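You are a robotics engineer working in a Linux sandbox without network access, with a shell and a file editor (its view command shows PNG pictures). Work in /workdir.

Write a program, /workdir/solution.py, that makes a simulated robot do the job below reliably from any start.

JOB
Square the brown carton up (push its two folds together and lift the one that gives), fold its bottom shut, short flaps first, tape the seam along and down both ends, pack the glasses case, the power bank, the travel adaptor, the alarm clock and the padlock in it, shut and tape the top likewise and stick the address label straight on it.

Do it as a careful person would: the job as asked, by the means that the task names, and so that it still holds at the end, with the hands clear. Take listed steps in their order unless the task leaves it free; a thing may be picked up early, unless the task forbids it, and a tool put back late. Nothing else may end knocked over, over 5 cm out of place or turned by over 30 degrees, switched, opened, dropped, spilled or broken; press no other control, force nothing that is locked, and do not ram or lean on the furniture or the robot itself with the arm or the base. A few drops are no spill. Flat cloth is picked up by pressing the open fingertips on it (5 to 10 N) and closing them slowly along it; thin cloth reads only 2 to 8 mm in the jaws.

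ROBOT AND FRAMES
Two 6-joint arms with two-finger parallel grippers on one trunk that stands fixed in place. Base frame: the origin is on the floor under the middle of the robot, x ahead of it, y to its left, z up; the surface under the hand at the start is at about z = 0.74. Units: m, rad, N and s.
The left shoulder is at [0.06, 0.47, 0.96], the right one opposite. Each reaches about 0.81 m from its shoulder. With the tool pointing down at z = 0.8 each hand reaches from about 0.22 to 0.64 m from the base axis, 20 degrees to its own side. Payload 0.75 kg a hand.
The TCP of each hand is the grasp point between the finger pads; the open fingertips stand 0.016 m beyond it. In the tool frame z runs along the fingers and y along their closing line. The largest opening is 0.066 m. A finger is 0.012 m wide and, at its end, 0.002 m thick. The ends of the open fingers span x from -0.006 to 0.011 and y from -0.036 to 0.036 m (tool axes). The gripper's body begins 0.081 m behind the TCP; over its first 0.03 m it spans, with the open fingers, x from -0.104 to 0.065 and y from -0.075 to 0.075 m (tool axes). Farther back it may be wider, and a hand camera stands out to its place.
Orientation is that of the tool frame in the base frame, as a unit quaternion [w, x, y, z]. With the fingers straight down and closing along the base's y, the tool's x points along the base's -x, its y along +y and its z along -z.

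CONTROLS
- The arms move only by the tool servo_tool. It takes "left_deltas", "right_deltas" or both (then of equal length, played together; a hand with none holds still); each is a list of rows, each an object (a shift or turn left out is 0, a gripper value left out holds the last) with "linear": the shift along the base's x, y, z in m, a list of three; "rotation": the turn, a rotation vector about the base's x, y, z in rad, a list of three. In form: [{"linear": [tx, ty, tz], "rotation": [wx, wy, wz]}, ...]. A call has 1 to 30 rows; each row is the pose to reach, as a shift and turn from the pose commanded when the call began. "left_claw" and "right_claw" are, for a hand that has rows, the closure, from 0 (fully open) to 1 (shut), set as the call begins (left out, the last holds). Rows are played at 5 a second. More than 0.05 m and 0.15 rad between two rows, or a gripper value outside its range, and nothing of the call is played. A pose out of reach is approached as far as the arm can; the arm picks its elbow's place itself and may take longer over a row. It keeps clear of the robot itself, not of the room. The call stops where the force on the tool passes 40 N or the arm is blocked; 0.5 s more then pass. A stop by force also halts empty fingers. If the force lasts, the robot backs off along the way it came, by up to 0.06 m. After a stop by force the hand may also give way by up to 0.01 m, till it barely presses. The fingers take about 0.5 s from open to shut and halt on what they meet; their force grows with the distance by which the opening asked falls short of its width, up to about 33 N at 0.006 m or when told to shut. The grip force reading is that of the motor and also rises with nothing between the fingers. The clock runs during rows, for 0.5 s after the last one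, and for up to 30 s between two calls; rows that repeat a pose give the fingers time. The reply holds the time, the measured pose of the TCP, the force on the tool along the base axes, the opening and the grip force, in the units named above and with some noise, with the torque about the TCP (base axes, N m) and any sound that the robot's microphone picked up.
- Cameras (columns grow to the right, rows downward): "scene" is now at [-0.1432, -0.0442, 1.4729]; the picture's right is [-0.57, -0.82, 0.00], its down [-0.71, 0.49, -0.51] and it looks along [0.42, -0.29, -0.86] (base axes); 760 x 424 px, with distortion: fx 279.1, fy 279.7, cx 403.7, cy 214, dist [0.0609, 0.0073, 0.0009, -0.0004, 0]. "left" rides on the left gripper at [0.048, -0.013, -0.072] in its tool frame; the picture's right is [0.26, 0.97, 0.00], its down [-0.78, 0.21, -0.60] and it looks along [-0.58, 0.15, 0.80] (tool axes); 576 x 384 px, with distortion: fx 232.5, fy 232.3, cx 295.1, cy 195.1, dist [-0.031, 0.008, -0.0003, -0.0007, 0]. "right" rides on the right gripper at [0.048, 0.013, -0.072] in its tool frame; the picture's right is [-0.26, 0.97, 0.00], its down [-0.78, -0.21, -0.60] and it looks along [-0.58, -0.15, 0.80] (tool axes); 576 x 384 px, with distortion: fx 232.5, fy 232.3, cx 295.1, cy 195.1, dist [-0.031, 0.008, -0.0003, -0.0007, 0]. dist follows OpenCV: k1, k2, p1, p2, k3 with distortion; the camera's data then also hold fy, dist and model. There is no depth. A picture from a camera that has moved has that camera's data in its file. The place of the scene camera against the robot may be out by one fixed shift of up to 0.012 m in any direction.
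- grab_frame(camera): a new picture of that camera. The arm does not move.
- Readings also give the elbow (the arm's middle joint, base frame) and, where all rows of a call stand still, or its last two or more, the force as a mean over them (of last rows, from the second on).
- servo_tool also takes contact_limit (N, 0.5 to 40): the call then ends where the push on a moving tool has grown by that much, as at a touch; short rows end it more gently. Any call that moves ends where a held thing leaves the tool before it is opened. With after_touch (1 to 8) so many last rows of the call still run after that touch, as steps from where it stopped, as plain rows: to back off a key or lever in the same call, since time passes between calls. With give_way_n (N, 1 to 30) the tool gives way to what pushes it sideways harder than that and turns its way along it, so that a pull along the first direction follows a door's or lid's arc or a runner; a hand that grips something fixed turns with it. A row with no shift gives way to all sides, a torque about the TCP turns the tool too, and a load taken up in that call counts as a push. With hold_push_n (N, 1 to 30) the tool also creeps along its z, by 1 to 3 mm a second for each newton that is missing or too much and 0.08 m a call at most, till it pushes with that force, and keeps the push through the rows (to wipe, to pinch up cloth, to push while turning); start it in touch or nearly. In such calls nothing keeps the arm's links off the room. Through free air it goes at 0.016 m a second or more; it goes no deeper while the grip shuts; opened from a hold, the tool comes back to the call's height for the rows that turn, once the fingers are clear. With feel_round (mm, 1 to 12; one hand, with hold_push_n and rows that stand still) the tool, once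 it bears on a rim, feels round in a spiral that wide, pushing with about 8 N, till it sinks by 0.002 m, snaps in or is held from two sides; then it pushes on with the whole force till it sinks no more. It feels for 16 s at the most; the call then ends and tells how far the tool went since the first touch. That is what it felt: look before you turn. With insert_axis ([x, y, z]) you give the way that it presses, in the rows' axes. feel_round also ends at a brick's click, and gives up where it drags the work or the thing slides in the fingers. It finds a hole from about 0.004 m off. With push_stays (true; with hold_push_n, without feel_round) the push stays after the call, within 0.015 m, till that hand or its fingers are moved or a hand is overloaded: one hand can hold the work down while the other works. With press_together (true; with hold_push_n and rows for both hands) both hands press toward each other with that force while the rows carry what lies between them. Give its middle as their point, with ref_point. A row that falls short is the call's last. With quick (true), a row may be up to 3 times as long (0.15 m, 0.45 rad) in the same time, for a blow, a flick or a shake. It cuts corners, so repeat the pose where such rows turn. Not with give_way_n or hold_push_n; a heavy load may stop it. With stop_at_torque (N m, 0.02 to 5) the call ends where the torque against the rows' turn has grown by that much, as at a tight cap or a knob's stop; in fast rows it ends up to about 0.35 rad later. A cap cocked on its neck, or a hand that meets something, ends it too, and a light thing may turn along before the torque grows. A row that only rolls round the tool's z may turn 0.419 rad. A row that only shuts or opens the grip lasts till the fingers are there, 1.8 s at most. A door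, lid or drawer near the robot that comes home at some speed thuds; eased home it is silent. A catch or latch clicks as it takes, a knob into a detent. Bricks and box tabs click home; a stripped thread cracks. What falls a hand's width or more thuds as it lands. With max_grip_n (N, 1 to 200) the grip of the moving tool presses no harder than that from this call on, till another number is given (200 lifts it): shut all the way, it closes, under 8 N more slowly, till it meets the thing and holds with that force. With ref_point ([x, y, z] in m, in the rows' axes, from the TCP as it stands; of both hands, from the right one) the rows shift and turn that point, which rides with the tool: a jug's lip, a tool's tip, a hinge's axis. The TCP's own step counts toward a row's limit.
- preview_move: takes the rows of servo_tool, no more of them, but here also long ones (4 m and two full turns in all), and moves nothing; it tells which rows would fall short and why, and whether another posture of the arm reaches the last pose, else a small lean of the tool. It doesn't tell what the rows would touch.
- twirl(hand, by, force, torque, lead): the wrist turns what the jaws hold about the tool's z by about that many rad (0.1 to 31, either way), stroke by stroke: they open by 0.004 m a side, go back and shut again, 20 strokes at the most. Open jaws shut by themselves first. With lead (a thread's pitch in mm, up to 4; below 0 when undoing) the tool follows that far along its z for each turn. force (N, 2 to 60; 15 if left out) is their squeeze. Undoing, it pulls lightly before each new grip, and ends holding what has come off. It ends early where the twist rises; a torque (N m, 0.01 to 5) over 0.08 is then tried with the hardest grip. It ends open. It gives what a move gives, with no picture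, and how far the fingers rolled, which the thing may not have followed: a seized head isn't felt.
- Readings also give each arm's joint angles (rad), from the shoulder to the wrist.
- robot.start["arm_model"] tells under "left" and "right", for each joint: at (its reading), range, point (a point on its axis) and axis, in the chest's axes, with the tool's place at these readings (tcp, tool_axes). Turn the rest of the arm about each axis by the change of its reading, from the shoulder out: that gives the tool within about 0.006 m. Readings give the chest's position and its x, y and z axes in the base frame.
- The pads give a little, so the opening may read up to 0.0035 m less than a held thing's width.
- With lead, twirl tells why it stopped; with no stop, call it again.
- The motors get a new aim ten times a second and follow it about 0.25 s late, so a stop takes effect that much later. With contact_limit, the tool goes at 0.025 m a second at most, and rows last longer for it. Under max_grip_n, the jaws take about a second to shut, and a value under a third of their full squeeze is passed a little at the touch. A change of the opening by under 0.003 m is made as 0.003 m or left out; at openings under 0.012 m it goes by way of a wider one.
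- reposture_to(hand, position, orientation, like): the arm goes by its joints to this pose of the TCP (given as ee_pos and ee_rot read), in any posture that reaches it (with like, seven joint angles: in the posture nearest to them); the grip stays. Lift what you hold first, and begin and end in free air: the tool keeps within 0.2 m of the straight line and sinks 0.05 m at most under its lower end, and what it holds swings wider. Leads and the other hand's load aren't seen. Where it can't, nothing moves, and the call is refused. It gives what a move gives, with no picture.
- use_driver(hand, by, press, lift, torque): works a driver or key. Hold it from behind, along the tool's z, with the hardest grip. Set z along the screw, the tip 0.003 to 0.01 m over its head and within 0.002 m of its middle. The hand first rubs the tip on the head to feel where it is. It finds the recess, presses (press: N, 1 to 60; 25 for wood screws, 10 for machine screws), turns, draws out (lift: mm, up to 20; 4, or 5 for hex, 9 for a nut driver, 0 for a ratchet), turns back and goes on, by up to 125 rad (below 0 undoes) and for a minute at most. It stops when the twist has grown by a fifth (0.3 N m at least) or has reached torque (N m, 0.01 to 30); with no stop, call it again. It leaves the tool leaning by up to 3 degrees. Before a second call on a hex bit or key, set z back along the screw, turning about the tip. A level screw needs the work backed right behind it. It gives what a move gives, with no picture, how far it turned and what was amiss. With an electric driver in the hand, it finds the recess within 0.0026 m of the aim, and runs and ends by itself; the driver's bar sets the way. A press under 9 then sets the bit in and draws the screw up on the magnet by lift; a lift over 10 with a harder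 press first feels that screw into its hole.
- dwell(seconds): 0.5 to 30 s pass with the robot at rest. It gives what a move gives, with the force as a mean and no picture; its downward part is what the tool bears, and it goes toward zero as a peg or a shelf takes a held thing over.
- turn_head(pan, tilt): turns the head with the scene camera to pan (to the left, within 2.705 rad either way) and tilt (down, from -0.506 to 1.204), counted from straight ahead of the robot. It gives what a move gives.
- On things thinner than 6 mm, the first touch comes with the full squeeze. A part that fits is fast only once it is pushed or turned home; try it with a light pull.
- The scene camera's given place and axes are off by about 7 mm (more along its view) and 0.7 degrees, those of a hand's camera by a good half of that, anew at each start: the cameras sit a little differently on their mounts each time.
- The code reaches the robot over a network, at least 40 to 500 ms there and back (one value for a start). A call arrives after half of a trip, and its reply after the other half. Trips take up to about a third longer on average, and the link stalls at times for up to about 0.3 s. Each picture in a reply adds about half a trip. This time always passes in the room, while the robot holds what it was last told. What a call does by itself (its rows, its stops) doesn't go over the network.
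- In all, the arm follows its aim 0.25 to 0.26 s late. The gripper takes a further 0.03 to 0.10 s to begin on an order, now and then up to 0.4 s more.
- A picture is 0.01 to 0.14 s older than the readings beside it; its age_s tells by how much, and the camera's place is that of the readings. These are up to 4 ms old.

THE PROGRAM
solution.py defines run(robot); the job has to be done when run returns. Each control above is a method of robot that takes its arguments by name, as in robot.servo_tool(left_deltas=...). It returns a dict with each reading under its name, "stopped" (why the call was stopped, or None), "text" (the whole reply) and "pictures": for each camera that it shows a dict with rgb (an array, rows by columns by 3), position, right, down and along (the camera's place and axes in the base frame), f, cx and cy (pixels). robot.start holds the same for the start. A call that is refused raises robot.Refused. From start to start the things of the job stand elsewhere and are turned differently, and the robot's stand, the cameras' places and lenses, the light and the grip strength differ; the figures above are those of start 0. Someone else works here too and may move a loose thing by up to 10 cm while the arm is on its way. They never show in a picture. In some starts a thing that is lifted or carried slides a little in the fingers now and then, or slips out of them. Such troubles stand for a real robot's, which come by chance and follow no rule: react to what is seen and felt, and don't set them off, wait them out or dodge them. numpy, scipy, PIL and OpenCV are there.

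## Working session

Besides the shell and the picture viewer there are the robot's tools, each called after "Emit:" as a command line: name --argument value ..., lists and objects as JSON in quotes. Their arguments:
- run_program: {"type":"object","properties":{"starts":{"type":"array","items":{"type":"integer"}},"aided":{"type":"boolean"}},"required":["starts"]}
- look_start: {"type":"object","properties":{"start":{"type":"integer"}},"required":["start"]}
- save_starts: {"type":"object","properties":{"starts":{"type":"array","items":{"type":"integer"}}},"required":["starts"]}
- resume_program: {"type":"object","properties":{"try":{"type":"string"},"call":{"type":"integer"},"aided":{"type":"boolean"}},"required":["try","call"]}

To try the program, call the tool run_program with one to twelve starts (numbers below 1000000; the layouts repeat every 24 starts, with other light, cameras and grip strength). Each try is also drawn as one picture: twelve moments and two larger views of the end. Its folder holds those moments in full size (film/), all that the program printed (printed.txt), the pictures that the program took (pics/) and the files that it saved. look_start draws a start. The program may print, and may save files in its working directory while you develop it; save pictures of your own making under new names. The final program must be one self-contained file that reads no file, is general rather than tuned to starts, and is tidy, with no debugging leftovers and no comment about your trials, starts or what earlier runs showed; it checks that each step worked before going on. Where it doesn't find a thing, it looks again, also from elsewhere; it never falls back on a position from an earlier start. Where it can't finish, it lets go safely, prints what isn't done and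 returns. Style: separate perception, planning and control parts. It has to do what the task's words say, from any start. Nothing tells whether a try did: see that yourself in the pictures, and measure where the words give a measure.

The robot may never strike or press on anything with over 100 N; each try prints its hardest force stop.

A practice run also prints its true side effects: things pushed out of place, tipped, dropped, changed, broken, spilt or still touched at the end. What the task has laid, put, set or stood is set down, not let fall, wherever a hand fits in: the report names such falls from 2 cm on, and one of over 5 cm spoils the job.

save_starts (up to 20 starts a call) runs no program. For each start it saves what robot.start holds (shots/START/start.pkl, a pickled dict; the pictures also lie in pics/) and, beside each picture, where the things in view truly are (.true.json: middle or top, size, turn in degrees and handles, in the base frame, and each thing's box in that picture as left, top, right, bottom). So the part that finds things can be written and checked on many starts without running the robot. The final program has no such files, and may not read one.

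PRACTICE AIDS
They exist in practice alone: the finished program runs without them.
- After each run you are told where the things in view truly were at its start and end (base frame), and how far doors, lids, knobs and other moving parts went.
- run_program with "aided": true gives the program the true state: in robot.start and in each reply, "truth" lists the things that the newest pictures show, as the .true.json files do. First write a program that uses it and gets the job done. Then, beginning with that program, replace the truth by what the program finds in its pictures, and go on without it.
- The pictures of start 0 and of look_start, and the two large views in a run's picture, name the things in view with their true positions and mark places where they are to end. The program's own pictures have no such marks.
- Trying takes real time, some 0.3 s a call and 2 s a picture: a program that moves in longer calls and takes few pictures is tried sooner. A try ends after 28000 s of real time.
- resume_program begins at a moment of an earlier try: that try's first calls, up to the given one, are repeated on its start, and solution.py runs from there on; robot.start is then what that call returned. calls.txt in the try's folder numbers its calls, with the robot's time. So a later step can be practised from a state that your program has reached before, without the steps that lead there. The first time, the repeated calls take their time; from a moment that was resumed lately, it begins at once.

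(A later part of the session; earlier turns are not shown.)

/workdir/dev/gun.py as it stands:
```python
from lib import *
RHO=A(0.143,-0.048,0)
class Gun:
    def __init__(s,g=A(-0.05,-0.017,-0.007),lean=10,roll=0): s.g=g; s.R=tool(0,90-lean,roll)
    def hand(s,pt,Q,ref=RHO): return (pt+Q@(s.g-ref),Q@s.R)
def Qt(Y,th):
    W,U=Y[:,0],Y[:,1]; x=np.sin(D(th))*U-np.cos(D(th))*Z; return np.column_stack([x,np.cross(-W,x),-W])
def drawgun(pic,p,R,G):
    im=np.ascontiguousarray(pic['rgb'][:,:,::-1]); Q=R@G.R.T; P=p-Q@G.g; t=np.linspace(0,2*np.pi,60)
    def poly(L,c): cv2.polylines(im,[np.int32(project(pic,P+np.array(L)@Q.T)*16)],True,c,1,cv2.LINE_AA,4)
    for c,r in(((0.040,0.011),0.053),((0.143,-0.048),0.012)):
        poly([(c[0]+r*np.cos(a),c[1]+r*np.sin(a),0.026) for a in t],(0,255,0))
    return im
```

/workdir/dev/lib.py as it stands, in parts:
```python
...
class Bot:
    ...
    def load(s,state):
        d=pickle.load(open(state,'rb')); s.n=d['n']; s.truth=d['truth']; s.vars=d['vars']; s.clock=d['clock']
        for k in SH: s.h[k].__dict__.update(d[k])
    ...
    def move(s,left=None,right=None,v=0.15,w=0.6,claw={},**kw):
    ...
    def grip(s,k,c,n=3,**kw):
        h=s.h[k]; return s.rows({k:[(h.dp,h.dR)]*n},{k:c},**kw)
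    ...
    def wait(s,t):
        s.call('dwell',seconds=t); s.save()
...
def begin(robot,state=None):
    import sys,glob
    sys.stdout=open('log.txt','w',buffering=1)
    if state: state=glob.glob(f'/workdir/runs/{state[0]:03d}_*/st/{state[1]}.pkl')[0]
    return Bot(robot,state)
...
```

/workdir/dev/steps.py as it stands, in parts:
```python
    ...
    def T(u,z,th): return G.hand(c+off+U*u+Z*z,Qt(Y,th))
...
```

```bash
cd /workdir; cat dev/log; echo; cut -c1-210 runs/059_start14/log.txt | head -70; cat dev/dry; cat dev/view.py
```

```text
#!/bin/bash
d=$(ls -dt /workdir/runs/*/ | head -1); echo $d; cat $d/log.txt | sed 's/  */ /g' | sed -E 's/ (back|front|left|right)[BT]=-?0(\.[0-4])? / /g; s/ (back|front|left|right)[BT]=-?0(\.[0-4])? / /g; s/ rows / /; s/\[ /[/g; s/ \]/]/g' | grep -E "${2:-.}" | tail -${1:-100}; cat $d/printed.txt | tail -8

[198 t=281.7] jump r p=[ 0.463 -0.591  0.903] err=[-0.   0.5  0.8] rerr=[-0.2 -0.4  0.1] f=[-9.2  2.8 -0.9] op=0.066 g=0.0
[199 t=283.1] rows r p=[ 0.463 -0.592  0.814] err=[ 0.3 -1.2  1.9] rerr=[-0.2  0.1 -0.1] f=[0.4 0.2 4.3] op=0.066 g=0.2
[200 t=285.2] rows r p=[ 0.463 -0.592  0.763] err=[ 0.5 -0.8  1.4] rerr=[-0.1  0.1 -0.3] f=[ 1.  -1.1  3.4] op=0.066 g=0.1
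[201 t=287.6] rows r p=[ 0.463 -0.592  0.763] err=[ 0.4 -0.5  0.7] rerr=[-0.1  0.1 -0.1] f=[ 0.9 -0.5  4.8] op=0.0223 g=21.5
[202 t=291.4] rows r p=[ 0.455 -0.531  0.821] err=[ -1.1 -12.8   3.4] rerr=[ 0.2 -0.9 -1.7] f=[-5.5 -5.5  6.3] op=0.022 g=21.1
   >> the right forearm leant on something, up to 10 N
[203 t=293.2] rows r p=[ 0.455 -0.518  0.918] err=[-1.2  0.4  0.7] rerr=[-0.1 -0.2  0. ] f=[  8.1   2.2 -10.6] op=0.022 g=21.0
   >> the right forearm leant on something, up to 10 N
    T backB=90.2 frontB=90.2 frontT=1.5 left=89.9 leftB=90 leftT=-0 rightB=90 | carton [0.349, -0.207, 0.889] yaw -69.0 tilt 90; gun [0.505, -0.507, 0.903] yaw 1.0 tilt 70
lean 4.033082414572582
[206 t=299.2] rows r p=[ 0.594 -0.523  0.92 ] err=[-0.3 -0.2  1.5] rerr=[ 0.  -0.4 -0.2] f=[-8.   3.3  0.6] op=0.022 g=21.1
      roller u,w,z [-190.    0.  -54.] tz -0.3
    T backB=90.2 frontB=90.2 frontT=1.5 left=89.9 leftB=90 leftT=-0 rightB=90 | carton [0.349, -0.207, 0.889] yaw -69.0 tilt 90; gun [0.568, -0.49, 0.885] yaw 113.0 tilt 86
[208 t=301.5] rows r p=[ 0.578 -0.484  0.918] err=[-0.1  1.4  0.2] rerr=[ 0.  -0.   0.3] f=[  9.2  -2.6 -14.1] op=0.022 g=20.7
      roller u,w,z [-149.   -0.  -55.] tz -0.32
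[209 t=303.4] rows l p=[ 0.397 -0.083  0.952] err=[-3.4 -0.6 -2.3] rerr=[ 0.6 -0.3 -1. ] f=[ 0.5  1.6 22.7] op=0.066 g=0.2
[209 t=303.4] rows r p=[ 0.573 -0.473  0.918] err=[-1.9  3.6  0. ] rerr=[0.6 0.  0.6] f=[ 10.2  -7.8 -12.3] op=0.022 g=20.8
      roller u,w,z [-136.   -2.  -53.] tz -0.45
[210 t=304.8] rows r p=[ 0.573 -0.473  0.918] err=[-1.9  3.6 -0.8] rerr=[ 0.6 -0.   0.5] f=[ 10.5  -6.9 -12.2] op=0.022 g=20.7
      roller u,w,z [-136.   -2.  -53.] tz -0.45
[211 t=308.2] rows r p=[ 0.565 -0.449  1.017] err=[-2.1  9.1 -0.1] rerr=[3.1 0.6 1.4] f=[  5.3  -4.8 -13.1] op=0.0229 g=21.2
   >> heard: rip
      roller u,w,z [-123.   -2.    4.] tz -0.39
    T backB=90.2 frontB=90.2 frontT=2.3 left=90 leftB=90 leftT=-0 rightB=90 | carton [0.348, -0.208, 0.886] yaw -69.0 tilt 90; gun [0.539, -0.435, 0.973] yaw 129.0 tilt 87
[213 t=310.7] rows r p=[ 0.557 -0.424  1.06 ] err=[-2.4 16.1  0.8] rerr=[4.9 1.7 2. ] f=[  4.3  -0.9 -11.6] op=0.0229 g=20.4
      roller u,w,z [-110.   -1.   23.] tz -0.0
[214 t=312.7] rows l p=[ 0.397 -0.084  0.952] err=[-3.3 -0.7 -2.3] rerr=[ 0.6 -0.3 -0.9] f=[ 4.4 -7.3 27. ] op=0.066 g=0.0
[214 t=312.7] rows r p=[ 0.545 -0.404  1.087] err=[-1.9  7.8 -3.7] rerr=[0.8 0.8 1.2] f=[12.4 -1.3 -6.9] op=0.0226 g=20.8
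      roller u,w,z [-115.   -2.   13.] tz -0.14
[215 t=314.8] rows r p=[ 0.534 -0.382  1.095] err=[  0.9  -4.3 -15.2] rerr=[-5.2 -0.1 -0. ] f=[11.8 -3.6 -7.2] op=0.0217 g=21.0
      roller u,w,z [-134.   -7.  -12.] tz -0.43
[216 t=317.7] rows r p=[ 0.506 -0.317  1.116] err=[  2.5  -8.2 -17.4] rerr=[-5.1  0.8 -0.4] f=[  4.9  -5.4 -11.2] op=0.0236 g=21.2
      roller u,w,z [-108.   -9.   -9.] tz -0.61
    T backB=90.2 frontB=90.2 frontT=2.3 left=90 leftB=90 leftT=-0 rightB=90 | carton [0.348, -0.208, 0.886] yaw -69.0 tilt 90; gun [0.499, -0.345, 1.068] yaw -137.0 tilt 82
[219 t=324.5] rows r p=[ 0.428 -0.128  1.119] err=[ 0.3  2.3 -2.2] rerr=[-1.4 -0.3  0.3] f=[-2.4 -6.9  2.3] op=0.0291 g=21.3
      roller u,w,z [ 21.   0. -11.] tz -0.6
    T backB=90.2 frontB=90.2 frontT=2.2 left=90 leftB=90 leftT=-0 | carton [0.348, -0.208, 0.886] yaw -69.0 tilt 90; gun [0.435, -0.178, 1.09] yaw -73.0 tilt 85
[222 t=327.8] rows l p=[ 0.398 -0.085  0.954] err=[-2.5 -2.2 -0.3] rerr=[-0.2 -0.3 -0.5] f=[-0.1 -1.3  3.9] op=0.066 g=0.1
[223 t=330.9] rows l p=[ 0.468 -0.043  0.954] err=[ 0.6 -0.2  3.1] rerr=[-0.3 -0.3  0. ] f=[-0.1  1.2  2.8] op=0.0329 g=0.0
[224 t=333.7] rows l p=[ 0.468 -0.043  0.951] err=[ 0.1 -0.1  1. ] rerr=[-0.6 -0.1 -0.3] f=[ 0.  -0.8 27.7] op=0.0329 g=0.1
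    T backB=90.2 frontB=90.2 frontT=3 left=90 leftB=90 leftT=-0 | carton [0.347, -0.208, 0.886] yaw -69.0 tilt 90; gun [0.434, -0.177, 1.09] yaw -73.0 tilt 85
[227 t=339.9] rows r p=[0.356 0.033 1.092] err=[-3.3  2.3 -6.1] rerr=[2.2 2.  0.5] f=[ -1.6 -11.5  -1.2] op=0.0267 g=21.5
   >> heard: snap
      roller u,w,z [136.  -4. -20.] tz -0.27
[228 t=341.7] rows r p=[0.343 0.065 1.08 ] err=[-3.3  2.9 -4.1] rerr=[2.5 1.8 0.5] f=[ -1.9 -11.9  -1.3] op=0.026 g=20.6
      roller u,w,z [151.  -3. -20.] tz -0.18
[229 t=343.5] rows r p=[0.339 0.085 1.061] err=[ 3.  -1.7  0.7] rerr=[-0.2  0.1 -0.2] f=[ -1.7 -12.8  -0.2] op=0.0248 g=21.1
      roller u,w,z [143.   1. -18.] tz -0.15
[230 t=346.3] rows l p=[ 0.469 -0.041  0.951] err=[1.2 1.5 0.9] rerr=[-0.7 -0.  -0.2] f=[ 3.9 -4.1 28.8] op=0.0329 g=0.0
[230 t=346.3] rows r p=[0.353 0.084 1.039] err=[ 21.9 -14.2   3.3] rerr=[-6.1 -2.7 -2.9] f=[ -1.7 -13.1   1.2] op=0.0232 g=21.0
      roller u,w,z [110.   7.  -8.] tz -0.18
    T back=90 backB=90.2 frontB=90.2 left=90 leftB=90 leftT=-0 rightB=90 | carton [0.347, -0.208, 0.886] yaw -69.0 tilt 90; gun [0.362, 0.021, 1.04] yaw -72.0 tilt 90
[232 t=349.2] rows r p=[0.346 0.095 0.985] err=[ 18.9 -11.5   7.1] rerr=[-9.4 -4.3 -2.3] f=[ -1.7 -10.6   5.6] op=0.026 g=21.1
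   >> heard: rip, rip
      roller u,w,z [109.   7. -39.] tz -0.95
    T back=90 backB=90.2 frontB=90.2 left=90 leftB=90 leftT=-0 right=90 rightB=90 | carton [0.347, -0.208, 0.886] yaw -69.0 tilt 90; gun [0.356, 0.033, 1.003] yaw -72.0 tilt 89
[234 t=351.1] rows l p=[ 0.469 -0.041  0.951] err=[1.1 1.8 0.9] rerr=[-0.7 -0.  -0.2] f=[ 4.2 -3.2 27.8] op=0.0329 g=0.0
[234 t=351.1] rows r p=[0.343 0.081 1.015] err=[ 6.5 -4.2 13.7] rerr=[-8.9 -5.  -0.7] f=[ 1.2 13.9 -0.7] op=0.0264 g=21.1
      roller u,w,z [115.   5. -39.] tz -1.05
[235 t=352.6] rows l p=[ 0.468 -0.041  0.951] err=[1.  1.8 0.9] rerr=[-0.7 -0.  -0.2] f=[ 3.7 -2.8 29. ] op=0.0329 g=0.1
[235 t=352.6] rows r p=[0.352 0.056 1.039] err=[ 4.7 -4.3 16.6] rerr=[-9.5 -5.8 -0.2] f=[ 1.2 13.   0.2] op=0.0273 g=21.0
      roller u,w,z [110.   6. -38.] tz -1.1
[236 t=354.1] rows l p=[ 0.468 -0.041  0.951] err=[1.  1.8 0.8] rerr=[-0.7 -0.  -0.2] f=[ 3.3 -2.5 27.5] op=0.0329 g=0.1
[236 t=354.1] rows r p=[0.363 0.029 1.058] err=[ 4.2 -3.8 19.6] rerr=[-10.7  -6.8  -0.1] f=[ 0.7 10.4  3. ] op=0.0285 g=21.3
      roller u,w,z [103.   8. -38.] tz -1.36
[237 t=355.5] rows l p=[ 0.468 -0.041  0.951] err=[0.9 1.8 0.8] rerr=[-0.7 -0.  -0.2] f=[ 2.8 -2.1 27.9] op=0.0329 g=0.1
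[237 t=355.5] rows r p=[0.373 0.    1.076] err=[ 2.  -2.2 27.2] rerr=[-12.2  -8.6   0.4] f=[0.9 8.7 8.9] op=0.0295 g=21.1
      roller u,w,z [ 96.  11. -34.] tz -1.74
[238 t=357.3] rows l p=[ 0.468 -0.041  0.951] err=[0.9 1.  0.9] rerr=[-0.6 -0.3 -0.1] f=[ 4.  -2.4 24. ] op=0.0329 g=0.0
[238 t=357.3] rows r p=[0.362 0.032 1.079] err=[ 4.6 -2.5 23.6] rerr=[-8.1 -6.7  0.4] f=[ 0.3 -9.6  8. ] op=0.0322 g=20.9
#!/usr/bin/env python3
import sys,os,pickle,runpy,io; sys.path.insert(0,'/workdir/dev')
import lib; from lib import *
os.makedirs('/workdir/tmp/dry',exist_ok=True); os.chdir('/workdir/tmp/dry')
class R:
    class Refused(Exception): pass
    start=pickle.load(open('/workdir/shots/14/start.pkl','rb'))
def call(s,name,**kw):
    s.n+=1
    for k,h in s.h.items():
        if hasattr(h,'dq'): h.p,h.R,h.q=h.dp,h.dR,h.dq-h.off
        if k+'_deltas' in kw:
            p=np.zeros(3);Q=np.eye(3)
            for d in kw[k+'_deltas']:
                p2=A(*d['linear']);Q2=rv(d['rotation'])
                if np.linalg.norm(p2-p)>0.05 or np.linalg.norm(logR(Q2@Q.T))>0.15: sys.stderr.write(f'step too big call {s.n} {k}\n')
                p,Q=p2,Q2
    s.last={'stopped':None,'text':'','pictures':R.start['pictures']}; return s.last
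Bot.see=lambda s,*a:(call(s,"x"),s.truth.__setitem__("brown carton",eval(os.environ.get("BOX","dict(centre=[0.373,-0.157,0.886],yaw=-54)"))))
Bot.call=call; Bot.save=lambda s:None; Bot.pic=lambda s,c,t=None:call(s,'x')['pictures'][c]
oa=Bot.aim
def aim(s,k,p,R_,q=None):
    q0=s.h[k].dq; r=oa(s,k,p,R_,q)
    if np.abs(r-q0).max()>0.6 and sys._getframe(1).f_code.co_name!='jump': sys.stderr.write(f'joint jump call {s.n} {k} {q0.round(2)} {r.round(2)}\n')
    if np.any(r<LO+0.01) or np.any(r>HI-0.01): sys.stderr.write(f'limit call {s.n} {k} {r.round(2)}\n')
    return r
Bot.aim=aim
runpy.run_path('/workdir/solution.py')['run'](R()); sys.stderr.write('dry ok\n')
import sys,glob,os,cv2
sys.path.insert(0,'/workdir/tmp'); from mont import *
# view.py run [cols] [scale] [filter...]
def last(): return sorted(glob.glob('/workdir/runs/*'),key=os.path.getmtime)[-1]
run=sys.argv[1]; run=last() if run=='last' else glob.glob(f'/workdir/runs/{run}*')[0]
cols=int(sys.argv[2]); sc=float(sys.argv[3]); flt=sys.argv[4:]
crop=None
if flt and flt[0].startswith('c:'): crop=list(map(int,flt[0][2:].split(','))); flt=flt[1:]
ims=[]
for f in sorted(glob.glob(run+'/my/*.png')):
    b=os.path.basename(f)
    if flt and not any(x in b for x in flt): continue
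    i=cv2.imread(f)
    if 'scene' in b:
        if crop: i=i[crop[1]:crop[3],crop[0]:crop[2]]; i=cv2.resize(i,None,fx=576/i.shape[1],fy=576/i.shape[1],interpolation=cv2.INTER_CUBIC)
    else: i=cv2.rotate(i,cv2.ROTATE_180)
    i=i.copy(); cv2.putText(i,b[:-4],(4,16),0,0.55,(0,0,255),2); ims.append(i)
cv2.imwrite('/workdir/tmp/v.png',montage(ims,cols,sc)); print(run,len(ims))
```

```bash
cd /workdir; for r in 057 058; do echo == $r; cat runs/${r}_start14/log.txt | grep -E "gun \[|roller|heard" | sed -E 's/.*\| //' | cut -c1-150 | head -40; done; for r in 049 050; do echo == $r; cat runs/${r}_start14/log.txt | grep -E "gun \[|roller|heard" | sed -E 's/.*\| //' | cut -c1-150 | head -24; done
```

```text
== 057
carton [0.347, -0.194, 0.886] yaw -80.0 tilt 90; gun [0.511, -0.573, 0.769] yaw 7.0 tilt 0
carton [0.347, -0.194, 0.886] yaw -80.0 tilt 90; gun [0.507, -0.535, 0.809] yaw -4.0 tilt 71
carton [0.347, -0.194, 0.886] yaw -80.0 tilt 90; gun [0.509, -0.512, 0.875] yaw 90.0 tilt 90
carton [0.347, -0.194, 0.886] yaw -80.0 tilt 90; gun [0.503, -0.478, 0.851] yaw 90.0 tilt 90
carton [0.347, -0.194, 0.886] yaw -80.0 tilt 90; gun [0.501, -0.463, 0.861] yaw 90.0 tilt 90
carton [0.347, -0.194, 0.886] yaw -80.0 tilt 90; gun [0.5, -0.463, 0.874] yaw 91.0 tilt 90
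carton [0.347, -0.194, 0.886] yaw -80.0 tilt 90; gun [0.5, -0.463, 0.886] yaw 92.0 tilt 90
carton [0.347, -0.194, 0.886] yaw -80.0 tilt 90; gun [0.5, -0.463, 0.899] yaw 93.0 tilt 91
carton [0.347, -0.194, 0.886] yaw -80.0 tilt 90; gun [0.498, -0.464, 0.912] yaw 95.0 tilt 92
== 058
   >> heard: rip, rip
carton [0.348, -0.194, 0.886] yaw -80.0 tilt 90; gun [0.483, -0.382, 1.063] yaw 77.0 tilt 93
carton [0.348, -0.194, 0.886] yaw -80.0 tilt 90; gun [0.476, -0.328, 1.069] yaw -73.0 tilt 91
   >> heard: rip
   >> heard: snap
   >> heard: rip
carton [0.344, -0.104, 0.886] yaw -80.0 tilt 90; gun [0.487, -0.367, 0.983] yaw 90.0 tilt 97
   >> heard: snap
== 049
carton [0.347, -0.194, 0.886] yaw -80.0 tilt 90; gun [0.474, -0.361, 1.032] yaw -80.0 tilt 90
carton [0.347, -0.194, 0.886] yaw -80.0 tilt 90; gun [0.471, -0.345, 1.033] yaw -81.0 tilt 90
carton [0.347, -0.194, 0.886] yaw -80.0 tilt 90; gun [0.471, -0.345, 1.051] yaw -82.0 tilt 90
carton [0.347, -0.194, 0.886] yaw -80.0 tilt 90; gun [0.471, -0.344, 1.082] yaw -82.0 tilt 90
   >> heard: rip
carton [0.347, -0.194, 0.886] yaw -80.0 tilt 90; gun [0.465, -0.311, 1.096] yaw -83.0 tilt 90
   >> heard: rip
carton [0.347, -0.194, 0.886] yaw -80.0 tilt 90; gun [0.454, -0.251, 1.097] yaw -82.0 tilt 90
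   >> heard: rip
carton [0.347, -0.194, 0.886] yaw -80.0 tilt 90; gun [0.448, -0.22, 1.098] yaw -82.0 tilt 90
== 050
carton [0.347, -0.194, 0.886] yaw -80.0 tilt 90; gun [0.481, -0.368, 1.009] yaw -82.0 tilt 90
carton [0.347, -0.194, 0.886] yaw -80.0 tilt 90; gun [0.479, -0.351, 1.025] yaw -84.0 tilt 90
carton [0.347, -0.194, 0.886] yaw -80.0 tilt 90; gun [0.478, -0.35, 1.039] yaw -83.0 tilt 90
carton [0.347, -0.194, 0.886] yaw -80.0 tilt 90; gun [0.478, -0.349, 1.054] yaw -83.0 tilt 90
carton [0.347, -0.194, 0.886] yaw -80.0 tilt 90; gun [0.478, -0.348, 1.068] yaw -79.0 tilt 90
carton [0.347, -0.194, 0.886] yaw -80.0 tilt 90; gun [0.475, -0.32, 1.094] yaw -80.0 tilt 90
   >> heard: rip, rip, rip, rip
carton [0.347, -0.194, 0.886] yaw -80.0 tilt 90; gun [0.444, -0.16, 1.098] yaw -82.0 tilt 90
   >> heard: rip
carton [0.345, -0.176, 0.886] yaw -78.0 tilt 90; gun [0.443, -0.155, 1.098] yaw -84.0 tilt 89
   >> heard: rip, rip, rip
carton [0.346, -0.176, 0.886] yaw -78.0 tilt 90; gun [0.418, -0.014, 1.089] yaw -81.0 tilt 90
```

```bash
cd /workdir; python3 - <<'E'
import json
for s in (14,):
    t=json.load(open(f'shots/{s}/pics/000_scene.true.json'))
    for x in (t if isinstance(t,list) else t.get('things',t)):
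        if 'gun' in str(x): print(x)
E
cat > solution.py <<'E'
import sys; sys.path.insert(0,'/workdir/dev')
from steps import *
def run(robot):
    b=begin(robot); HR=b.h['right']; O=np.zeros(3)
    def gun():
        b.pic('scene'); t=b.truth['red tape gun']; print('   GUN',t['centre'],t['yaw'],t.get('tilt'),'op',HR.open,'g',HR.grip,'tq',HR.t); return A(*t['centre']),Rz(D(t['yaw']))
    for g,lean in ((A(-0.05,-0.017,-0.007),0),(A(-0.05,-0.017,0.004),0),(A(-0.05,-0.017,-0.004),40),(A(-0.05,-0.017,0.012),0)):
        P,Q=gun(); G=Gun(g,lean,0); p,R=G.hand(P,Q,O); print('--',g,lean)
        b.move(right=(p+Z*0.08,R),claw={'right':0},quiet=True); b.move(right=(p,R),v=0.05); b.grip('right',1,6,max_grip_n=200)
        HR.load=(0.37,G.R.T@(A(0.03,0,0)-G.g))
        b.move(right=(p+Z*0.03,R),v=0.1,quiet=True); gun(); b.move(right=(p+Z*0.12,R),v=0.1); gun(); b.wait(3); gun()
        b.move(right=(p,R),v=0.05,quiet=True); HR.load=None; b.grip('right',0,5,quiet=True); b.move(right=(p+Z*0.08,R),quiet=True)
E
dev/dry 2>&1 | tail -3
```

```text
    b.pic('scene'); t=b.truth['red tape gun']; print('   GUN',t['centre'],t['yaw'],t.get('tilt'),'op',HR.open,'g',HR.grip,'tq',HR.t); return A(*t['centre']),Rz(D(t['yaw']))
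                      ~~~~~~~^^^^^^^^^^^^^^^^
KeyError: 'red tape gun'
```

```bash
cd /workdir; ls shots/14 shots/14/pics; python3 - <<'E'
import pickle
d=pickle.load(open('shots/14/start.pkl','rb'))
print(d.keys())
import json,glob
for f in glob.glob('shots/14/pics/*.true.json'):
    t=json.load(open(f)); print(f, str(t)[:1500])
E
grep -h -i "gun" runs/059_start14/*.txt | head -3
```

```text
shots/14:
pics
start.pkl

shots/14/pics:
000_left.json
000_left.png
000_left.true.json
000_right.json
000_right.png
000_right.true.json
000_scene.json
000_scene.png
000_scene.true.json
dict_keys(['stopped', 'text', 'clock', 'left_ee_pos', 'left_ee_rot', 'left_wrist_force', 'left_ft_torque', 'left_opening', 'left_gripper_force', 'left_joint angles', 'left_elbow', 'right_ee_pos', 'right_ee_rot', 'right_wrist_force', 'right_ft_torque', 'right_opening', 'right_gripper_force', 'right_joint angles', 'right_elbow', 'chest position', 'chest axes', 'head pan, tilt', 'pictures', 'arm_model'])
shots/14/pics/000_scene.true.json {'time_s': 0.0, 'things': [{'name': 'brown carton', 'centre': [0.497, -0.145, 0.742], 'size': [0.25, 0.096, 0.004], 'yaw': -90.0, 'tilt': 0, 'foot_top_z': [0.74, 0.743]}, {'name': 'glasses case', 'centre': [0.437, 0.213, 0.757], 'size': [0.14, 0.052, 0.034], 'yaw': -2.0, 'tilt': 0, 'foot_top_z': [0.74, 0.774], 'box': [317, 234, 345, 280]}, {'name': 'brown carton inside', 'top': [0.455, -0.145, 0.841], 'size': [0.238, 0.183], 'yaw': -90.0}, {'name': 'power bank', 'centre': [0.427, 0.128, 0.751], 'size': [0.092, 0.048, 0.022], 'yaw': 3.0, 'tilt': 0, 'foot_top_z': [0.74, 0.762], 'box': [353, 245, 372, 277]}, {'name': 'travel adaptor', 'centre': [0.559, 0.03, 0.759], 'size': [0.048, 0.048, 0.038], 'yaw': -88.0, 'tilt': 0, 'foot_top_z': [0.74, 0.778], 'box': [391, 213, 408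, 232]}, {'name': 'alarm clock', 'centre': [0.487, 0.043, 0.752], 'size': [0.056, 0.054, 0.025], 'yaw': -95.0, 'tilt': 0, 'foot_top_z': [0.74, 0.765], 'box': [384, 233, 404, 253]}, {'name': 'padlock', 'centre': [0.41, 0.307, 0.749], 'size': [0.038, 0.064, 0.018], 'yaw': -45.0, 'tilt': 0, 'foot_top_z': [0.74, 0.758], 'box': [286, 258, 308, 279]}, {'name': 'address label', 'centre': [0.63, 0.168, 0.815], 'size': [0.092, 0.13, 0.0], 'yaw': -90.0, 'tilt': 0, 'foot_top_z': [0.815, 0.816], 'box': [338, 178, 370, 208]}, {'name': 'brown carton left bottom flap', 'centre': [0.403, -0.117, 0.749], 'handles': [[0.362, -0.149, 0.75]], 'moves': 'turns', 'axis': [0.0, -1.0, 0.03], 'pivot': [0.453, -0.117, 0.749], 'now': 0.0, '
shots/14/pics/000_right.true.json {'time_s': 0.0, 'things': [{'name': 'brown carton', 'centre': [0.497, -0.145, 0.742], 'size': [0.25, 0.096, 0.004], 'yaw': -90.0, 'tilt': 0, 'foot_top_z': [0.74, 0.743]}, {'name': 'glasses case', 'centre': [0.437, 0.213, 0.757], 'size': [0.14, 0.052, 0.034], 'yaw': -2.0, 'tilt': 0, 'foot_top_z': [0.74, 0.774], 'box': [463, 92, 510, 152]}, {'name': 'brown carton inside', 'top': [0.455, -0.145, 0.841], 'size': [0.238, 0.183], 'yaw': -90.0}, {'name': 'power bank', 'centre': [0.427, 0.128, 0.751], 'size': [0.092, 0.048, 0.022], 'yaw': 3.0, 'tilt': 0, 'foot_top_z': [0.74, 0.762], 'box': [417, 113, 449, 145]}, {'name': 'travel adaptor', 'centre': [0.559, 0.03, 0.759], 'size': [0.048, 0.048, 0.038], 'yaw': -88.0, 'tilt': 0, 'foot_top_z': [0.74, 0.778], 'box': [371, 198, 400, 227]}, {'name': 'alarm clock', 'centre': [0.487, 0.043, 0.752], 'size': [0.056, 0.054, 0.025], 'yaw': -95.0, 'tilt': 0, 'foot_top_z': [0.74, 0.765], 'box': [373, 170, 388, 196]}, {'name': 'padlock', 'centre': [0.41, 0.307, 0.749], 'size': [0.038, 0.064, 0.018], 'yaw':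 -45.0, 'tilt': 0, 'foot_top_z': [0.74, 0.758], 'box': [515, 84, 553, 118]}, {'name': 'address label', 'centre': [0.63, 0.168, 0.815], 'size': [0.092, 0.13, 0.0], 'yaw': -90.0, 'tilt': 0, 'foot_top_z': [0.815, 0.816], 'box': [480, 234, 488, 240]}, {'name': 'brown carton left bottom flap', 'centre': [0.403, -0.117, 0.749], 'handles': [[0.362, -0.149, 0.75]], 'moves': 'turns', 'axis': [0.0, -1.0, 0.03], 'pivot': [0.453, -0.117, 0.749], 'now': 0.0, 'sh
shots/14/pics/000_left.true.json {'time_s': 0.0, 'things': [{'name': 'brown carton', 'centre': [0.497, -0.145, 0.742], 'size': [0.25, 0.096, 0.004], 'yaw': -90.0, 'tilt': 0, 'foot_top_z': [0.74, 0.743], 'box': [129, 97, 142, 141]}, {'name': 'glasses case', 'centre': [0.437, 0.213, 0.757], 'size': [0.14, 0.052, 0.034], 'yaw': -2.0, 'tilt': 0, 'foot_top_z': [0.74, 0.774], 'box': [272, 68, 331, 173]}, {'name': 'brown carton inside', 'top': [0.455, -0.145, 0.841], 'size': [0.238, 0.183], 'yaw': -90.0}, {'name': 'power bank', 'centre': [0.427, 0.128, 0.751], 'size': [0.092, 0.048, 0.022], 'yaw': 3.0, 'tilt': 0, 'foot_top_z': [0.74, 0.762], 'box': [220, 66, 260, 141]}, {'name': 'travel adaptor', 'centre': [0.559, 0.03, 0.759], 'size': [0.048, 0.048, 0.038], 'yaw': -88.0, 'tilt': 0, 'foot_top_z': [0.74, 0.778]}, {'name': 'alarm clock', 'centre': [0.487, 0.043, 0.752], 'size': [0.056, 0.054, 0.025], 'yaw': -95.0, 'tilt': 0, 'foot_top_z': [0.74, 0.765], 'box': [156, 112, 201, 138]}, {'name': 'padlock', 'centre': [0.41, 0.307, 0.749], 'size': [0.038, 0.064, 0.018], 'yaw': -45.0, 'tilt': 0, 'foot_top_z': [0.74, 0.758], 'box': [344, 92, 380, 138]}, {'name': 'address label', 'centre': [0.63, 0.168, 0.815], 'size': [0.092, 0.13, 0.0], 'yaw': -90.0, 'tilt': 0, 'foot_top_z': [0.815, 0.816], 'box': [220, 211, 282, 271]}, {'name': 'brown carton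 left bottom flap', 'centre': [0.403, -0.117, 0.749], 'handles': [[0.362, -0.149, 0.75]], 'moves': 'turns', 'axis': [0.0, -1.0, 0.03], 'pivot': [0.453, -0.117, 0.749], 'now': 0.0, 'shut
    T backB=90.2 frontB=90.2 frontT=1.5 left=89.9 leftB=90 leftT=-0 rightB=90 | carton [0.349, -0.207, 0.889] yaw -69.0 tilt 90; gun [0.505, -0.507, 0.903] yaw 1.0 tilt 70
    T backB=90.2 frontB=90.2 frontT=1.5 left=89.9 leftB=90 leftT=-0 rightB=90 | carton [0.349, -0.207, 0.889] yaw -69.0 tilt 90; gun [0.568, -0.49, 0.885] yaw 113.0 tilt 86
    T backB=90.2 frontB=90.2 frontT=2.3 left=90 leftB=90 leftT=-0 rightB=90 | carton [0.348, -0.208, 0.886] yaw -69.0 tilt 90; gun [0.539, -0.435, 0.973] yaw 129.0 tilt 87
```

```bash
cd /workdir; cat > solution.py <<'E'
import sys; sys.path.insert(0,'/workdir/dev')
from steps import *
def run(robot):
    b=begin(robot); HR=b.h['right']; O=np.zeros(3)
    def gun():
        b.pic('right'); t=[v for k,v in b.truth.items() if 'gun' in k and v['n']==b.n]
        if not t: print('no gun',list(b.truth)); return A(0.511,-0.57,0.769),Rz(D(5))
        t=t[0]; print('   GUN',t['centre'],t['yaw'],t.get('tilt'),'op',HR.open,'g',HR.grip,'tq',HR.t); return A(*t['centre']),Rz(D(t['yaw']))
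    b.move(right=(A(0.45,-0.58,0.9),DOWN))
    for g,lean in ((A(-0.05,-0.017,-0.007),0),(A(-0.05,-0.017,0.004),0),(A(-0.05,-0.017,-0.004),40),(A(-0.05,-0.017,0.012),0)):
        P,Q=gun(); G=Gun(g,lean,0); p,R=G.hand(P,Q,O); print('--',g,lean)
        b.move(right=(p+Z*0.08,R),claw={'right':0},quiet=True); b.move(right=(p,R),v=0.05); b.grip('right',1,6,max_grip_n=200)
        HR.load=(0.37,G.R.T@(A(0.03,0,0)-G.g))
        b.move(right=(p+Z*0.03,R),v=0.1,quiet=True); gun(); b.move(right=(p+Z*0.12,R),v=0.1); gun(); b.wait(3); gun()
        b.move(right=(p,R),v=0.05,quiet=True); HR.load=None; b.grip('right',0,5,quiet=True); b.move(right=(p+Z*0.08,R),quiet=True)
E
dev/dry 2>&1 | tail -3
```

```text
joint jump call 41 right [-0.45  0.23  2.27  1.53  0.34 -1.95] [-0.39  0.2   2.19  0.87  0.34 -1.35]
dry ok
```

Emit:
run_program --starts '[38]' --aided true

```text
start 38: the program ran to its end; ended at 77 s after 53 calls; force stops 0; side effects: none; picture: runs/060_start38/film.png
truly, at the start (base frame, m): glasses case middle [0.437, 0.213, 0.757], turned -2.0 degrees; brown carton inside top [0.455, -0.145, 0.841], turned -90.0 degrees; power bank middle [0.427, 0.128, 0.751], turned 3.0 degrees; travel adaptor middle [0.559, 0.03, 0.759], turned -88.0 degrees; alarm clock middle [0.487, 0.043, 0.752], turned -95.0 degrees; padlock middle [0.41, 0.307, 0.749], turned -45.0 degrees; address label middle [0.63, 0.168, 0.815], turned -90.0 degrees; brown carton left bottom flap middle [0.403, -0.117, 0.749], turned to 0.0 degrees (shut 90.0, open 0.0); brown carton front bottom flap middle [0.399, -0.145, 0.742], turned to 0.0 degrees (shut 90.0, open 0.0); brown carton left wall middle [0.497, -0.117, 0.749], turned to 2.0 degrees (shut 90.0, open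 0.0); brown carton back bottom flap middle [0.399, -0.34, 0.752], turned to 0.0 degrees (shut 90.0, open 0.0); brown carton left top flap middle [0.591, -0.117, 0.749], turned to 0.0 degrees (shut 90.0, open 0.0); label feeder middle [0.648, 0.168, 0.777], turned -90.0 degrees; brown carton back wall middle [0.497, -0.34, 0.752], turned to 178.0 degrees (shut 90.0, open 0.0); brown carton front top flap middle [0.595, -0.145, 0.742], turned to 0.0 degrees (shut 90.0, open 0.0)
truly, at the end (base frame, m): glasses case middle [0.437, 0.213, 0.757], turned -2.0 degrees; brown carton inside top [0.455, -0.145, 0.841], turned -90.0 degrees; power bank middle [0.427, 0.128, 0.751], turned 3.0 degrees; travel adaptor middle [0.559, 0.03, 0.759], turned -88.0 degrees; alarm clock middle [0.487, 0.043, 0.752], turned -95.0 degrees; padlock middle [0.41, 0.307, 0.749], turned -45.0 degrees; address label middle [0.63, 0.168, 0.815], turned -90.0 degrees; red tape gun middle [0.518, -0.589, 0.769], turned 9.0 degrees; brown carton right wall middle [0.497, -0.368, 0.745], turned to 2.0 degrees (shut 90.0, open 0.0); brown carton right bottom flap middle [0.403, -0.368, 0.745], turned to -0.0 degrees (shut 90.0, open 0.0); brown carton back wall middle [0.497, -0.34, 0.752], turned to 178.0 degrees (shut 90.0, open 0.0); brown carton back bottom flap middle [0.399, -0.34, 0.752], turned to 0.0 degrees (shut 90.0, open 0.0); brown carton back top flap middle [0.595, -0.34, 0.752], turned to 0.0 degrees (shut 90.0, open 0.0); brown carton left bottom flap middle [0.403, -0.117, 0.749], turned to 0.0 degrees (shut 90.0, open 0.0); brown carton front bottom flap middle [0.399, -0.145, 0.742], turned to 0.0 degrees (shut 90.0, open 0.0); brown carton left wall middle [0.497, -0.117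, 0.749], turned to 2.0 degrees (shut 90.0, open 0.0)
truly, parts that move: brown carton left bottom flap turns from 90 (shut) to 0 (open) degrees: 0 at the start, 0 to 0 on the way, 0 at the end; brown carton front bottom flap turns from 90 (shut) to 0 (open) degrees: 0 at the start, 0 to 0 on the way, 0 at the end; brown carton left wall turns from 90 (shut) to 0 (open) degrees: 2 at the start, 2 to 2 on the way, 2 at the end; brown carton back bottom flap turns from 90 (shut) to 0 (open) degrees: 0 at the start, 0 to 0 on the way, 0 at the end; brown carton left top flap turns from 90 (shut) to 0 (open) degrees: 0 at the start, 0 to 0 on the way, 0 at the end; brown carton back wall turns from 90 (shut) to 0 (open) degrees: 178 at the start, 178 to 178 on the way, 178 at the end; brown carton front top flap turns from 90 (shut) to 0 (open) degrees: 0 at the start, 0 to 0 on the way, 0 at the end; brown carton back top flap turns from 90 (shut) to 0 (open) degrees: 0 at the start, 0 to 0 on the way, 0 at the end
```

```bash
cd /workdir; dev/log 60 | cut -c1-170
```

```text
/workdir/runs/060_start38/
[1 t=4.0] r p=[0.449 -0.581 0.909] err=[-1.4 -1. 9.5] rerr=[0.9 -0.8 0.] f=[-8.3 1.7 0.] op=0.0661 g=0.2
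 GUN [0.511, -0.57, 0.769] 5.0 0 op 0.0661 g 0.2 tq [0.14 0.25 -0.06]
-- [-0.05 -0.017 -0.007] 0
[4 t=7.4] r p=[0.462 -0.592 0.773] err=[-0.7 -0.5 11.2] rerr=[0.7 -0.5 0.2] f=[1.6 -0.5 3.4] op=0.0661 g=0.1
[5 t=9.6] r p=[0.462 -0.592 0.773] err=[-0.6 -0.3 10.7] rerr=[0.7 -0.5 0.3] f=[0.2 -0.3 5.6] op=0.0217 g=32.9
 GUN [0.51, -0.572, 0.793] 6.0 2 op 0.0217 g 33.4 tq [-0.26 0.05 0.1]
[8 t=12.3] r p=[0.463 -0.593 0.889] err=[0.1 -1.7 7.3] rerr=[0.9 -0.5 0.4] f=[1.9 -1.2 -11.2] op=0.0217 g=33.4
 GUN [0.511, -0.574, 0.884] 6.0 3 op 0.0217 g 33.4 tq [-0.13 0.06 -0.02]
 GUN [0.512, -0.574, 0.885] 6.0 2 op 0.0217 g 32.7 tq [-0.17 0.06 -0.02]
 GUN [0.514, -0.574, 0.769] 6.0 0 op 0.0655 g 0.2 tq [0.03 -0.27 -0.03]
-- [-0.05 -0.017 0.004] 0
[17 t=24.9] r p=[0.467 -0.599 0.782] err=[1.1 -3.2 8.5] rerr=[0.8 -0.4 0.1] f=[1.3 -0.6 4.] op=0.0655 g=0.0
[18 t=27.1] r p=[0.467 -0.598 0.78] err=[0.8 -2. 6.6] rerr=[0.9 -0.6 0.1] f=[-3.1 0.8 2.8] op=0.0217 g=32.5
 GUN [0.515, -0.577, 0.793] 7.0 8 op 0.0217 g 33.2 tq [-0.3 0.09 0.07]
[21 t=29.8] r p=[0.468 -0.597 0.901] err=[2.1 -1.2 8.1] rerr=[0.8 -0.8 0.1] f=[3.3 -1.3 -10.9] op=0.0217 g=32.4
 GUN [0.516, -0.578, 0.884] 6.0 7 op 0.0217 g 32.4 tq [-0.12 0.06 0.]
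 GUN [0.516, -0.578, 0.885] 6.0 7 op 0.0217 g 32.9 tq [-0.15 0.05 0.]
 GUN [0.517, -0.581, 0.769] 7.0 0 op 0.0655 g 0.1 tq [0.03 -0.23 -0.03]
-- [-0.05 -0.017 -0.004] 40
[30 t=43.4] r p=[0.47 -0.605 0.774] err=[0.7 -1.5 9.] rerr=[0.7 -0.5 0.5] f=[-5.1 2.5 5.2] op=0.0655 g=0.1
[31 t=45.5] r p=[0.471 -0.605 0.774] err=[1.3 -1.4 9.2] rerr=[0.8 -0.9 0.5] f=[-5.5 2.5 6.] op=0.0217 g=33.3
 GUN [0.518, -0.583, 0.797] 9.0 0 op 0.0217 g 33.0 tq [0.05 0.13 0.06]
[34 t=48.4] r p=[0.471 -0.606 0.891] err=[1.2 -1.8 6.5] rerr=[1.1 -0.6 0.4] f=[1.9 -1.1 -12.] op=0.0217 g=32.8
 GUN [0.517, -0.585, 0.886] 8.0 0 op 0.0217 g 32.8 tq [-0.28 0.18 -0.25]
 GUN [0.517, -0.585, 0.887] 8.0 0 op 0.0217 g 33.0 tq [-0.31 0.21 -0.24]
 GUN [0.516, -0.583, 0.769] 8.0 0 op 0.0655 g 0.0 tq [-0.15 -0.03 -0.22]
-- [-0.05 -0.017 0.012] 0
[43 t=62.2] r p=[0.469 -0.608 0.791] err=[0.4 -0.7 9.8] rerr=[0.7 -0.7 0.] f=[1.3 -0.8 3.6] op=0.0655 g=0.0
[44 t=64.3] r p=[0.469 -0.607 0.79] err=[0.4 -0.2 8.9] rerr=[0.7 -0.7 0.1] f=[-0.3 0.4 6.5] op=0.0217 g=33.1
 GUN [0.516, -0.584, 0.793] 9.0 5 op 0.0217 g 32.8 tq [-0.32 0.08 0.07]
[47 t=67.0] r p=[0.47 -0.606 0.908] err=[0.8 0.4 7.2] rerr=[0.9 -0.8 0.3] f=[2.4 -0.5 -10.6] op=0.0217 g=33.5
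 GUN [0.516, -0.585, 0.883] 9.0 5 op 0.0217 g 33.5 tq [-0.23 0.04 0.01]
 GUN [0.517, -0.585, 0.885] 9.0 5 op 0.0217 g 32.8 tq [-0.22 0.09 0.04]
```

```bash
cd /workdir; for f in runs/*/log.txt; do m=$(grep -oE " [lr] p=.* g=[0-9.]+" $f | sed -E 's/^ ([lr]) .* g=/\1 /' | sort -k2 -n | tail -1); echo -n "$(echo $f | cut -c6-16) $m; "; done; echo; grep -l max_grip runs/*/solution.py | tr '\n' ' '; grep -h -o "max_grip_n[^,}]*" runs/044_start14/calls.txt | uniq -c; head -c 600 runs/044_start14/calls.txt
```

```text
006_start14 l 0.2; 006_start38 r 0.2; 007_start14 l 16.0; 008_start14 l 15.6; 009_start14 l 16.3; 010_start14 l 16.4; 011_start14 ; 012_start14 r 0.1; 013_start14 r 21.3; 014_start14 l 17.1; 015_start14 l 16.0; 016_start14 l 16.1; 017_start14 l 17.0; 018_start14 l 16.8; 019_start14 l 0.1; 020_start14 l 20.2; 021_start14 l 0.1; 022_start14 l 21.3; 023_start14 l 21.0; 024_start14 l 21.9; 025_start14 l 21.9; 026_start14 l 16.0; 027_start14 l 15.3; 028_start14 l 16.0; 029_start14 r 16.3; 030_start14 r 16.3; 031_start14 l 16.0; 032_start14 r 16.0; 033_start14 r 16.2; 034_start14 r 0.2; 035_start14 r 0.2; 036_start14 r 15.4; 037_start14 l 0.2; 038_start14 ; 039_start14 l 0.2; 040_start14 r 0.2; 041_start14 l 13.0; 042_start14 l 13.6; 043_start14 l 21.9; 044_start14 r 0.2; 045_start14 l 21.5; 046_start14 l 21.4; 047_start14 r 21.5; 048_start14 r 21.5; 049_start14 r 21.7; 050_start14 r 21.9; 051_start14 r 20.9; 052_start14 r 21.5; 053_start14 r 21.2; 054_start14 r 21.3; 055_start14 r 0.1; 056_start14 r 0.1; 057_start14 r 21.7; 058_start14 r 21.9; 059_start14 r 21.5; 060_start38 r 33.5; 
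runs/041_start14/solution.py runs/043_start14/solution.py runs/047_start14/solution.py runs/057_start14/solution.py runs/060_start38/solution.py 1 1.4 s turn_head
2 3.7 s reposture_to
3 5.7 s servo_tool
4 7.5 s servo_tool
5 12.4 s servo_tool
6 14.0 s servo_tool
7 15.4 s servo_tool
8 18.5 s reposture_to
9 20.5 s servo_tool
10 22.3 s servo_tool
11 24.2 s servo_tool
12 25.7 s servo_tool
13 26.0 s grab_frame
14 26.4 s grab_frame
15 27.7 s reposture_to
16 30.1 s servo_tool
17 32.1 s servo_tool
18 33.3 s servo_tool
19 33.6 s grab_frame
20 35.0 s servo_tool
21 35.3 s grab_frame
22 36.7 s servo_tool
23 37.0 s grab_frame
24 38.5 s servo_tool
25 38.8 s grab_frame
26 40.2 s servo_tool
27 40.5 s grab_frame
28 41.9 s servo_tool
29 42.2 s grab_frame
```

```bash
cd /workdir
sed -i 's/for g,lean in .*/for g,lean in ((A(-0.05,-0.017,0.004),0),(A(-0.05,-0.017,-0.004),40),(A(-0.04,-0.017,0.002),50),(A(-0.05,-0.017,-0.007),0)):/' solution.py; dev/dry 2>&1 | tail -3
```

```text
dry ok
```

Emit:
run_program --starts '[14]' --aided true

```text
start 14: the program ran to its end; ended at 92 s after 53 calls; force stops 0; side effects: none; picture: runs/061_start14/film.png
truly, at the start (base frame, m): brown carton middle [0.497, -0.145, 0.742], turned -90.0 degrees; glasses case middle [0.437, 0.213, 0.757], turned -2.0 degrees; brown carton inside top [0.455, -0.145, 0.841], turned -90.0 degrees; power bank middle [0.427, 0.128, 0.751], turned 3.0 degrees; travel adaptor middle [0.559, 0.03, 0.759], turned -88.0 degrees; alarm clock middle [0.487, 0.043, 0.752], turned -95.0 degrees; padlock middle [0.41, 0.307, 0.749], turned -45.0 degrees; address label middle [0.63, 0.168, 0.815], turned -90.0 degrees; brown carton left bottom flap middle [0.403, -0.117, 0.749], turned to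 0.0 degrees (shut 90.0, open 0.0); brown carton front bottom flap middle [0.399, -0.145, 0.742], turned to 0.0 degrees (shut 90.0, open 0.0); label feeder middle [0.648, 0.168, 0.777], turned -90.0 degrees; brown carton left wall middle [0.497, -0.117, 0.749], turned to 2.0 degrees (shut 90.0, open 0.0); brown carton back bottom flap middle [0.399, -0.34, 0.752], turned to 0.0 degrees (shut 90.0, open 0.0); brown carton right bottom flap middle [0.403, -0.368, 0.745], turned to -0.0 degrees (shut 90.0, open 0.0)
truly, at the end (base frame, m): brown carton middle [0.497, -0.145, 0.742], turned -90.0 degrees; glasses case middle [0.437, 0.213, 0.757], turned -2.0 degrees; brown carton inside top [0.455, -0.145, 0.841], turned -90.0 degrees; power bank middle [0.427, 0.128, 0.751], turned 3.0 degrees; travel adaptor middle [0.559, 0.03, 0.759], turned -88.0 degrees; alarm clock middle [0.487, 0.043, 0.752], turned -95.0 degrees; padlock middle [0.41, 0.307, 0.749], turned -45.0 degrees; address label middle [0.63, 0.168, 0.815], turned -90.0 degrees; red tape gun middle [0.524, -0.587, 0.769], turned 7.0 degrees; brown carton right wall middle [0.497, -0.368, 0.745], turned to 2.0 degrees (shut 90.0, open 0.0); brown carton right bottom flap middle [0.403, -0.368, 0.745], turned to -0.0 degrees (shut 90.0, open 0.0); brown carton back wall middle [0.497, -0.34, 0.752], turned to 178.0 degrees (shut 90.0, open 0.0); brown carton back bottom flap middle [0.399, -0.34, 0.752], turned to 0.0 degrees (shut 90.0, open 0.0); brown carton back top flap middle [0.595, -0.34, 0.752], turned to 0.0 degrees (shut 90.0, open 0.0); label feeder middle [0.648, 0.168, 0.777], turned -90.0 degrees; brown carton left bottom flap middle [0.403, -0.117, 0.749], turned to 0.0 degrees (shut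 90.0, open 0.0)
truly, parts that move: brown carton left bottom flap turns from 90 (shut) to 0 (open) degrees: 0 at the start, 0 to 0 on the way, 0 at the end; brown carton front bottom flap turns from 90 (shut) to 0 (open) degrees: 0 at the start, 0 to 0 on the way, 0 at the end; brown carton left wall turns from 90 (shut) to 0 (open) degrees: 2 at the start, 2 to 2 on the way, 2 at the end; brown carton back bottom flap turns from 90 (shut) to 0 (open) degrees: 0 at the start, 0 to 0 on the way, 0 at the end; brown carton right bottom flap turns from 90 (shut) to 0 (open) degrees: -0 at the start, -0 to -0 on the way, -0 at the end; brown carton back wall turns from 90 (shut) to 0 (open) degrees: 178 at the start, 178 to 178 on the way, 178 at the end; brown carton back top flap turns from 90 (shut) to 0 (open) degrees: 0 at the start, 0 to 0 on the way, 0 at the end; brown carton right wall turns from 90 (shut) to 0 (open) degrees: 2 at the start, 2 to 2 on the way, 2 at the end
```

```bash
cd /workdir; dev/log 60 "GUN|--|g=[12]" | cut -c1-150; python3 dev/view.py last 3 0.6 007 009 020 022 033 035
```

```text
/workdir/runs/061_start14/
 GUN [0.511, -0.57, 0.769] 5.0 0 op 0.066 g 0.2 tq [0.11 0.25 -0.09]
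-- [-0.05 -0.017 0.004] 0
[5 t=11.1] r p=[0.463 -0.593 0.782] err=[0.2 -1.8 8.7] rerr=[0.7 -0.5 0.3] f=[0.4 -1.1 3.3] op=0.0217 g=20.9
 GUN [0.512, -0.574, 0.791] 6.0 8 op 0.022 g 20.6 tq [-0.14 -0.07 0.03]
[8 t=14.6] r p=[0.463 -0.592 0.901] err=[0.6 -1.1 7.5] rerr=[0.8 -1. 0.6] f=[2.9 -0.4 -12.1] op=0.022 g=21.2
 GUN [0.5, -0.574, 0.854] 6.0 38 op 0.022 g 21.2 tq [-0.17 -0.09 0.02]
 GUN [0.5, -0.575, 0.855] 6.0 39 op 0.0217 g 21.0 tq [-0.16 -0.04 0.02]
 GUN [0.514, -0.575, 0.769] 5.0 0 op 0.066 g 0.0 tq [-0.01 -0.25 0.]
-- [-0.05 -0.017 -0.004] 40
[18 t=33.1] r p=[0.465 -0.596 0.773] err=[-0.6 0.1 8.1] rerr=[0.7 -0.5 0.4] f=[-2.7 2. 4.1] op=0.0217 g=21.1
 GUN [0.516, -0.575, 0.797] 7.0 2 op 0.0217 g 20.8 tq [0.07 0.14 0.06]
[21 t=36.7] r p=[0.466 -0.598 0.89] err=[0.3 -1.5 4.6] rerr=[0.7 -0.6 0.3] f=[2.8 -0.2 -12.4] op=0.0217 g=21.2
 GUN [0.515, -0.578, 0.884] 6.0 2 op 0.0217 g 21.2 tq [-0.28 0.2 -0.28]
 GUN [0.516, -0.579, 0.886] 6.0 2 op 0.0217 g 21.1 tq [-0.31 0.23 -0.21]
 GUN [0.517, -0.579, 0.769] 7.0 0 op 0.066 g 0.0 tq [-0.17 0.01 -0.17]
-- [-0.04 -0.017 0.002] 50
[31 t=54.4] r p=[0.48 -0.601 0.781] err=[0.4 -0.5 10.1] rerr=[0.6 -0.9 0.8] f=[-3.9 1.2 6.6] op=0.022 g=20.6
 GUN [0.518, -0.581, 0.8] 7.0 3 op 0.0217 g 20.8 tq [0.06 0.03 0.05]
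[34 t=57.9] r p=[0.48 -0.601 0.899] err=[0.2 -0. 7.9] rerr=[0.8 -0.5 1.] f=[2. -1.7 -11.3] op=0.0217 g=20.8
 GUN [0.517, -0.581, 0.888] 7.0 2 op 0.0217 g 20.8 tq [0.07 0.15 0.13]
 GUN [0.518, -0.582, 0.89] 7.0 3 op 0.0217 g 21.1 tq [-0.07 0.21 0.05]
 GUN [0.521, -0.582, 0.769] 7.0 0 op 0.066 g 0.0 tq [0.19 -0.16 0.11]
-- [-0.05 -0.017 -0.007] 0
[44 t=76.9] r p=[0.474 -0.606 0.771] err=[0.1 -0.8 8.9] rerr=[0.7 -0.7 -0.] f=[1.2 0.1 4.7] op=0.0217 g=20.6
 GUN [0.524, -0.585, 0.79] 8.0 8 op 0.022 g 20.9 tq [-0.13 -0.09 -0.02]
[47 t=80.4] r p=[0.475 -0.605 0.888] err=[1.9 0.3 6.2] rerr=[1. -0.9 0.4] f=[2.5 -1.1 -10.5] op=0.022 g=21.0
 GUN [0.519, -0.585, 0.851] 8.0 37 op 0.022 g 21.0 tq [-0.21 -0.06 -0.03]
 GUN [0.519, -0.585, 0.853] 8.0 38 op 0.0217 g 20.8 tq [-0.15 -0.07 0.03]
/workdir/runs/061_start14 6
```

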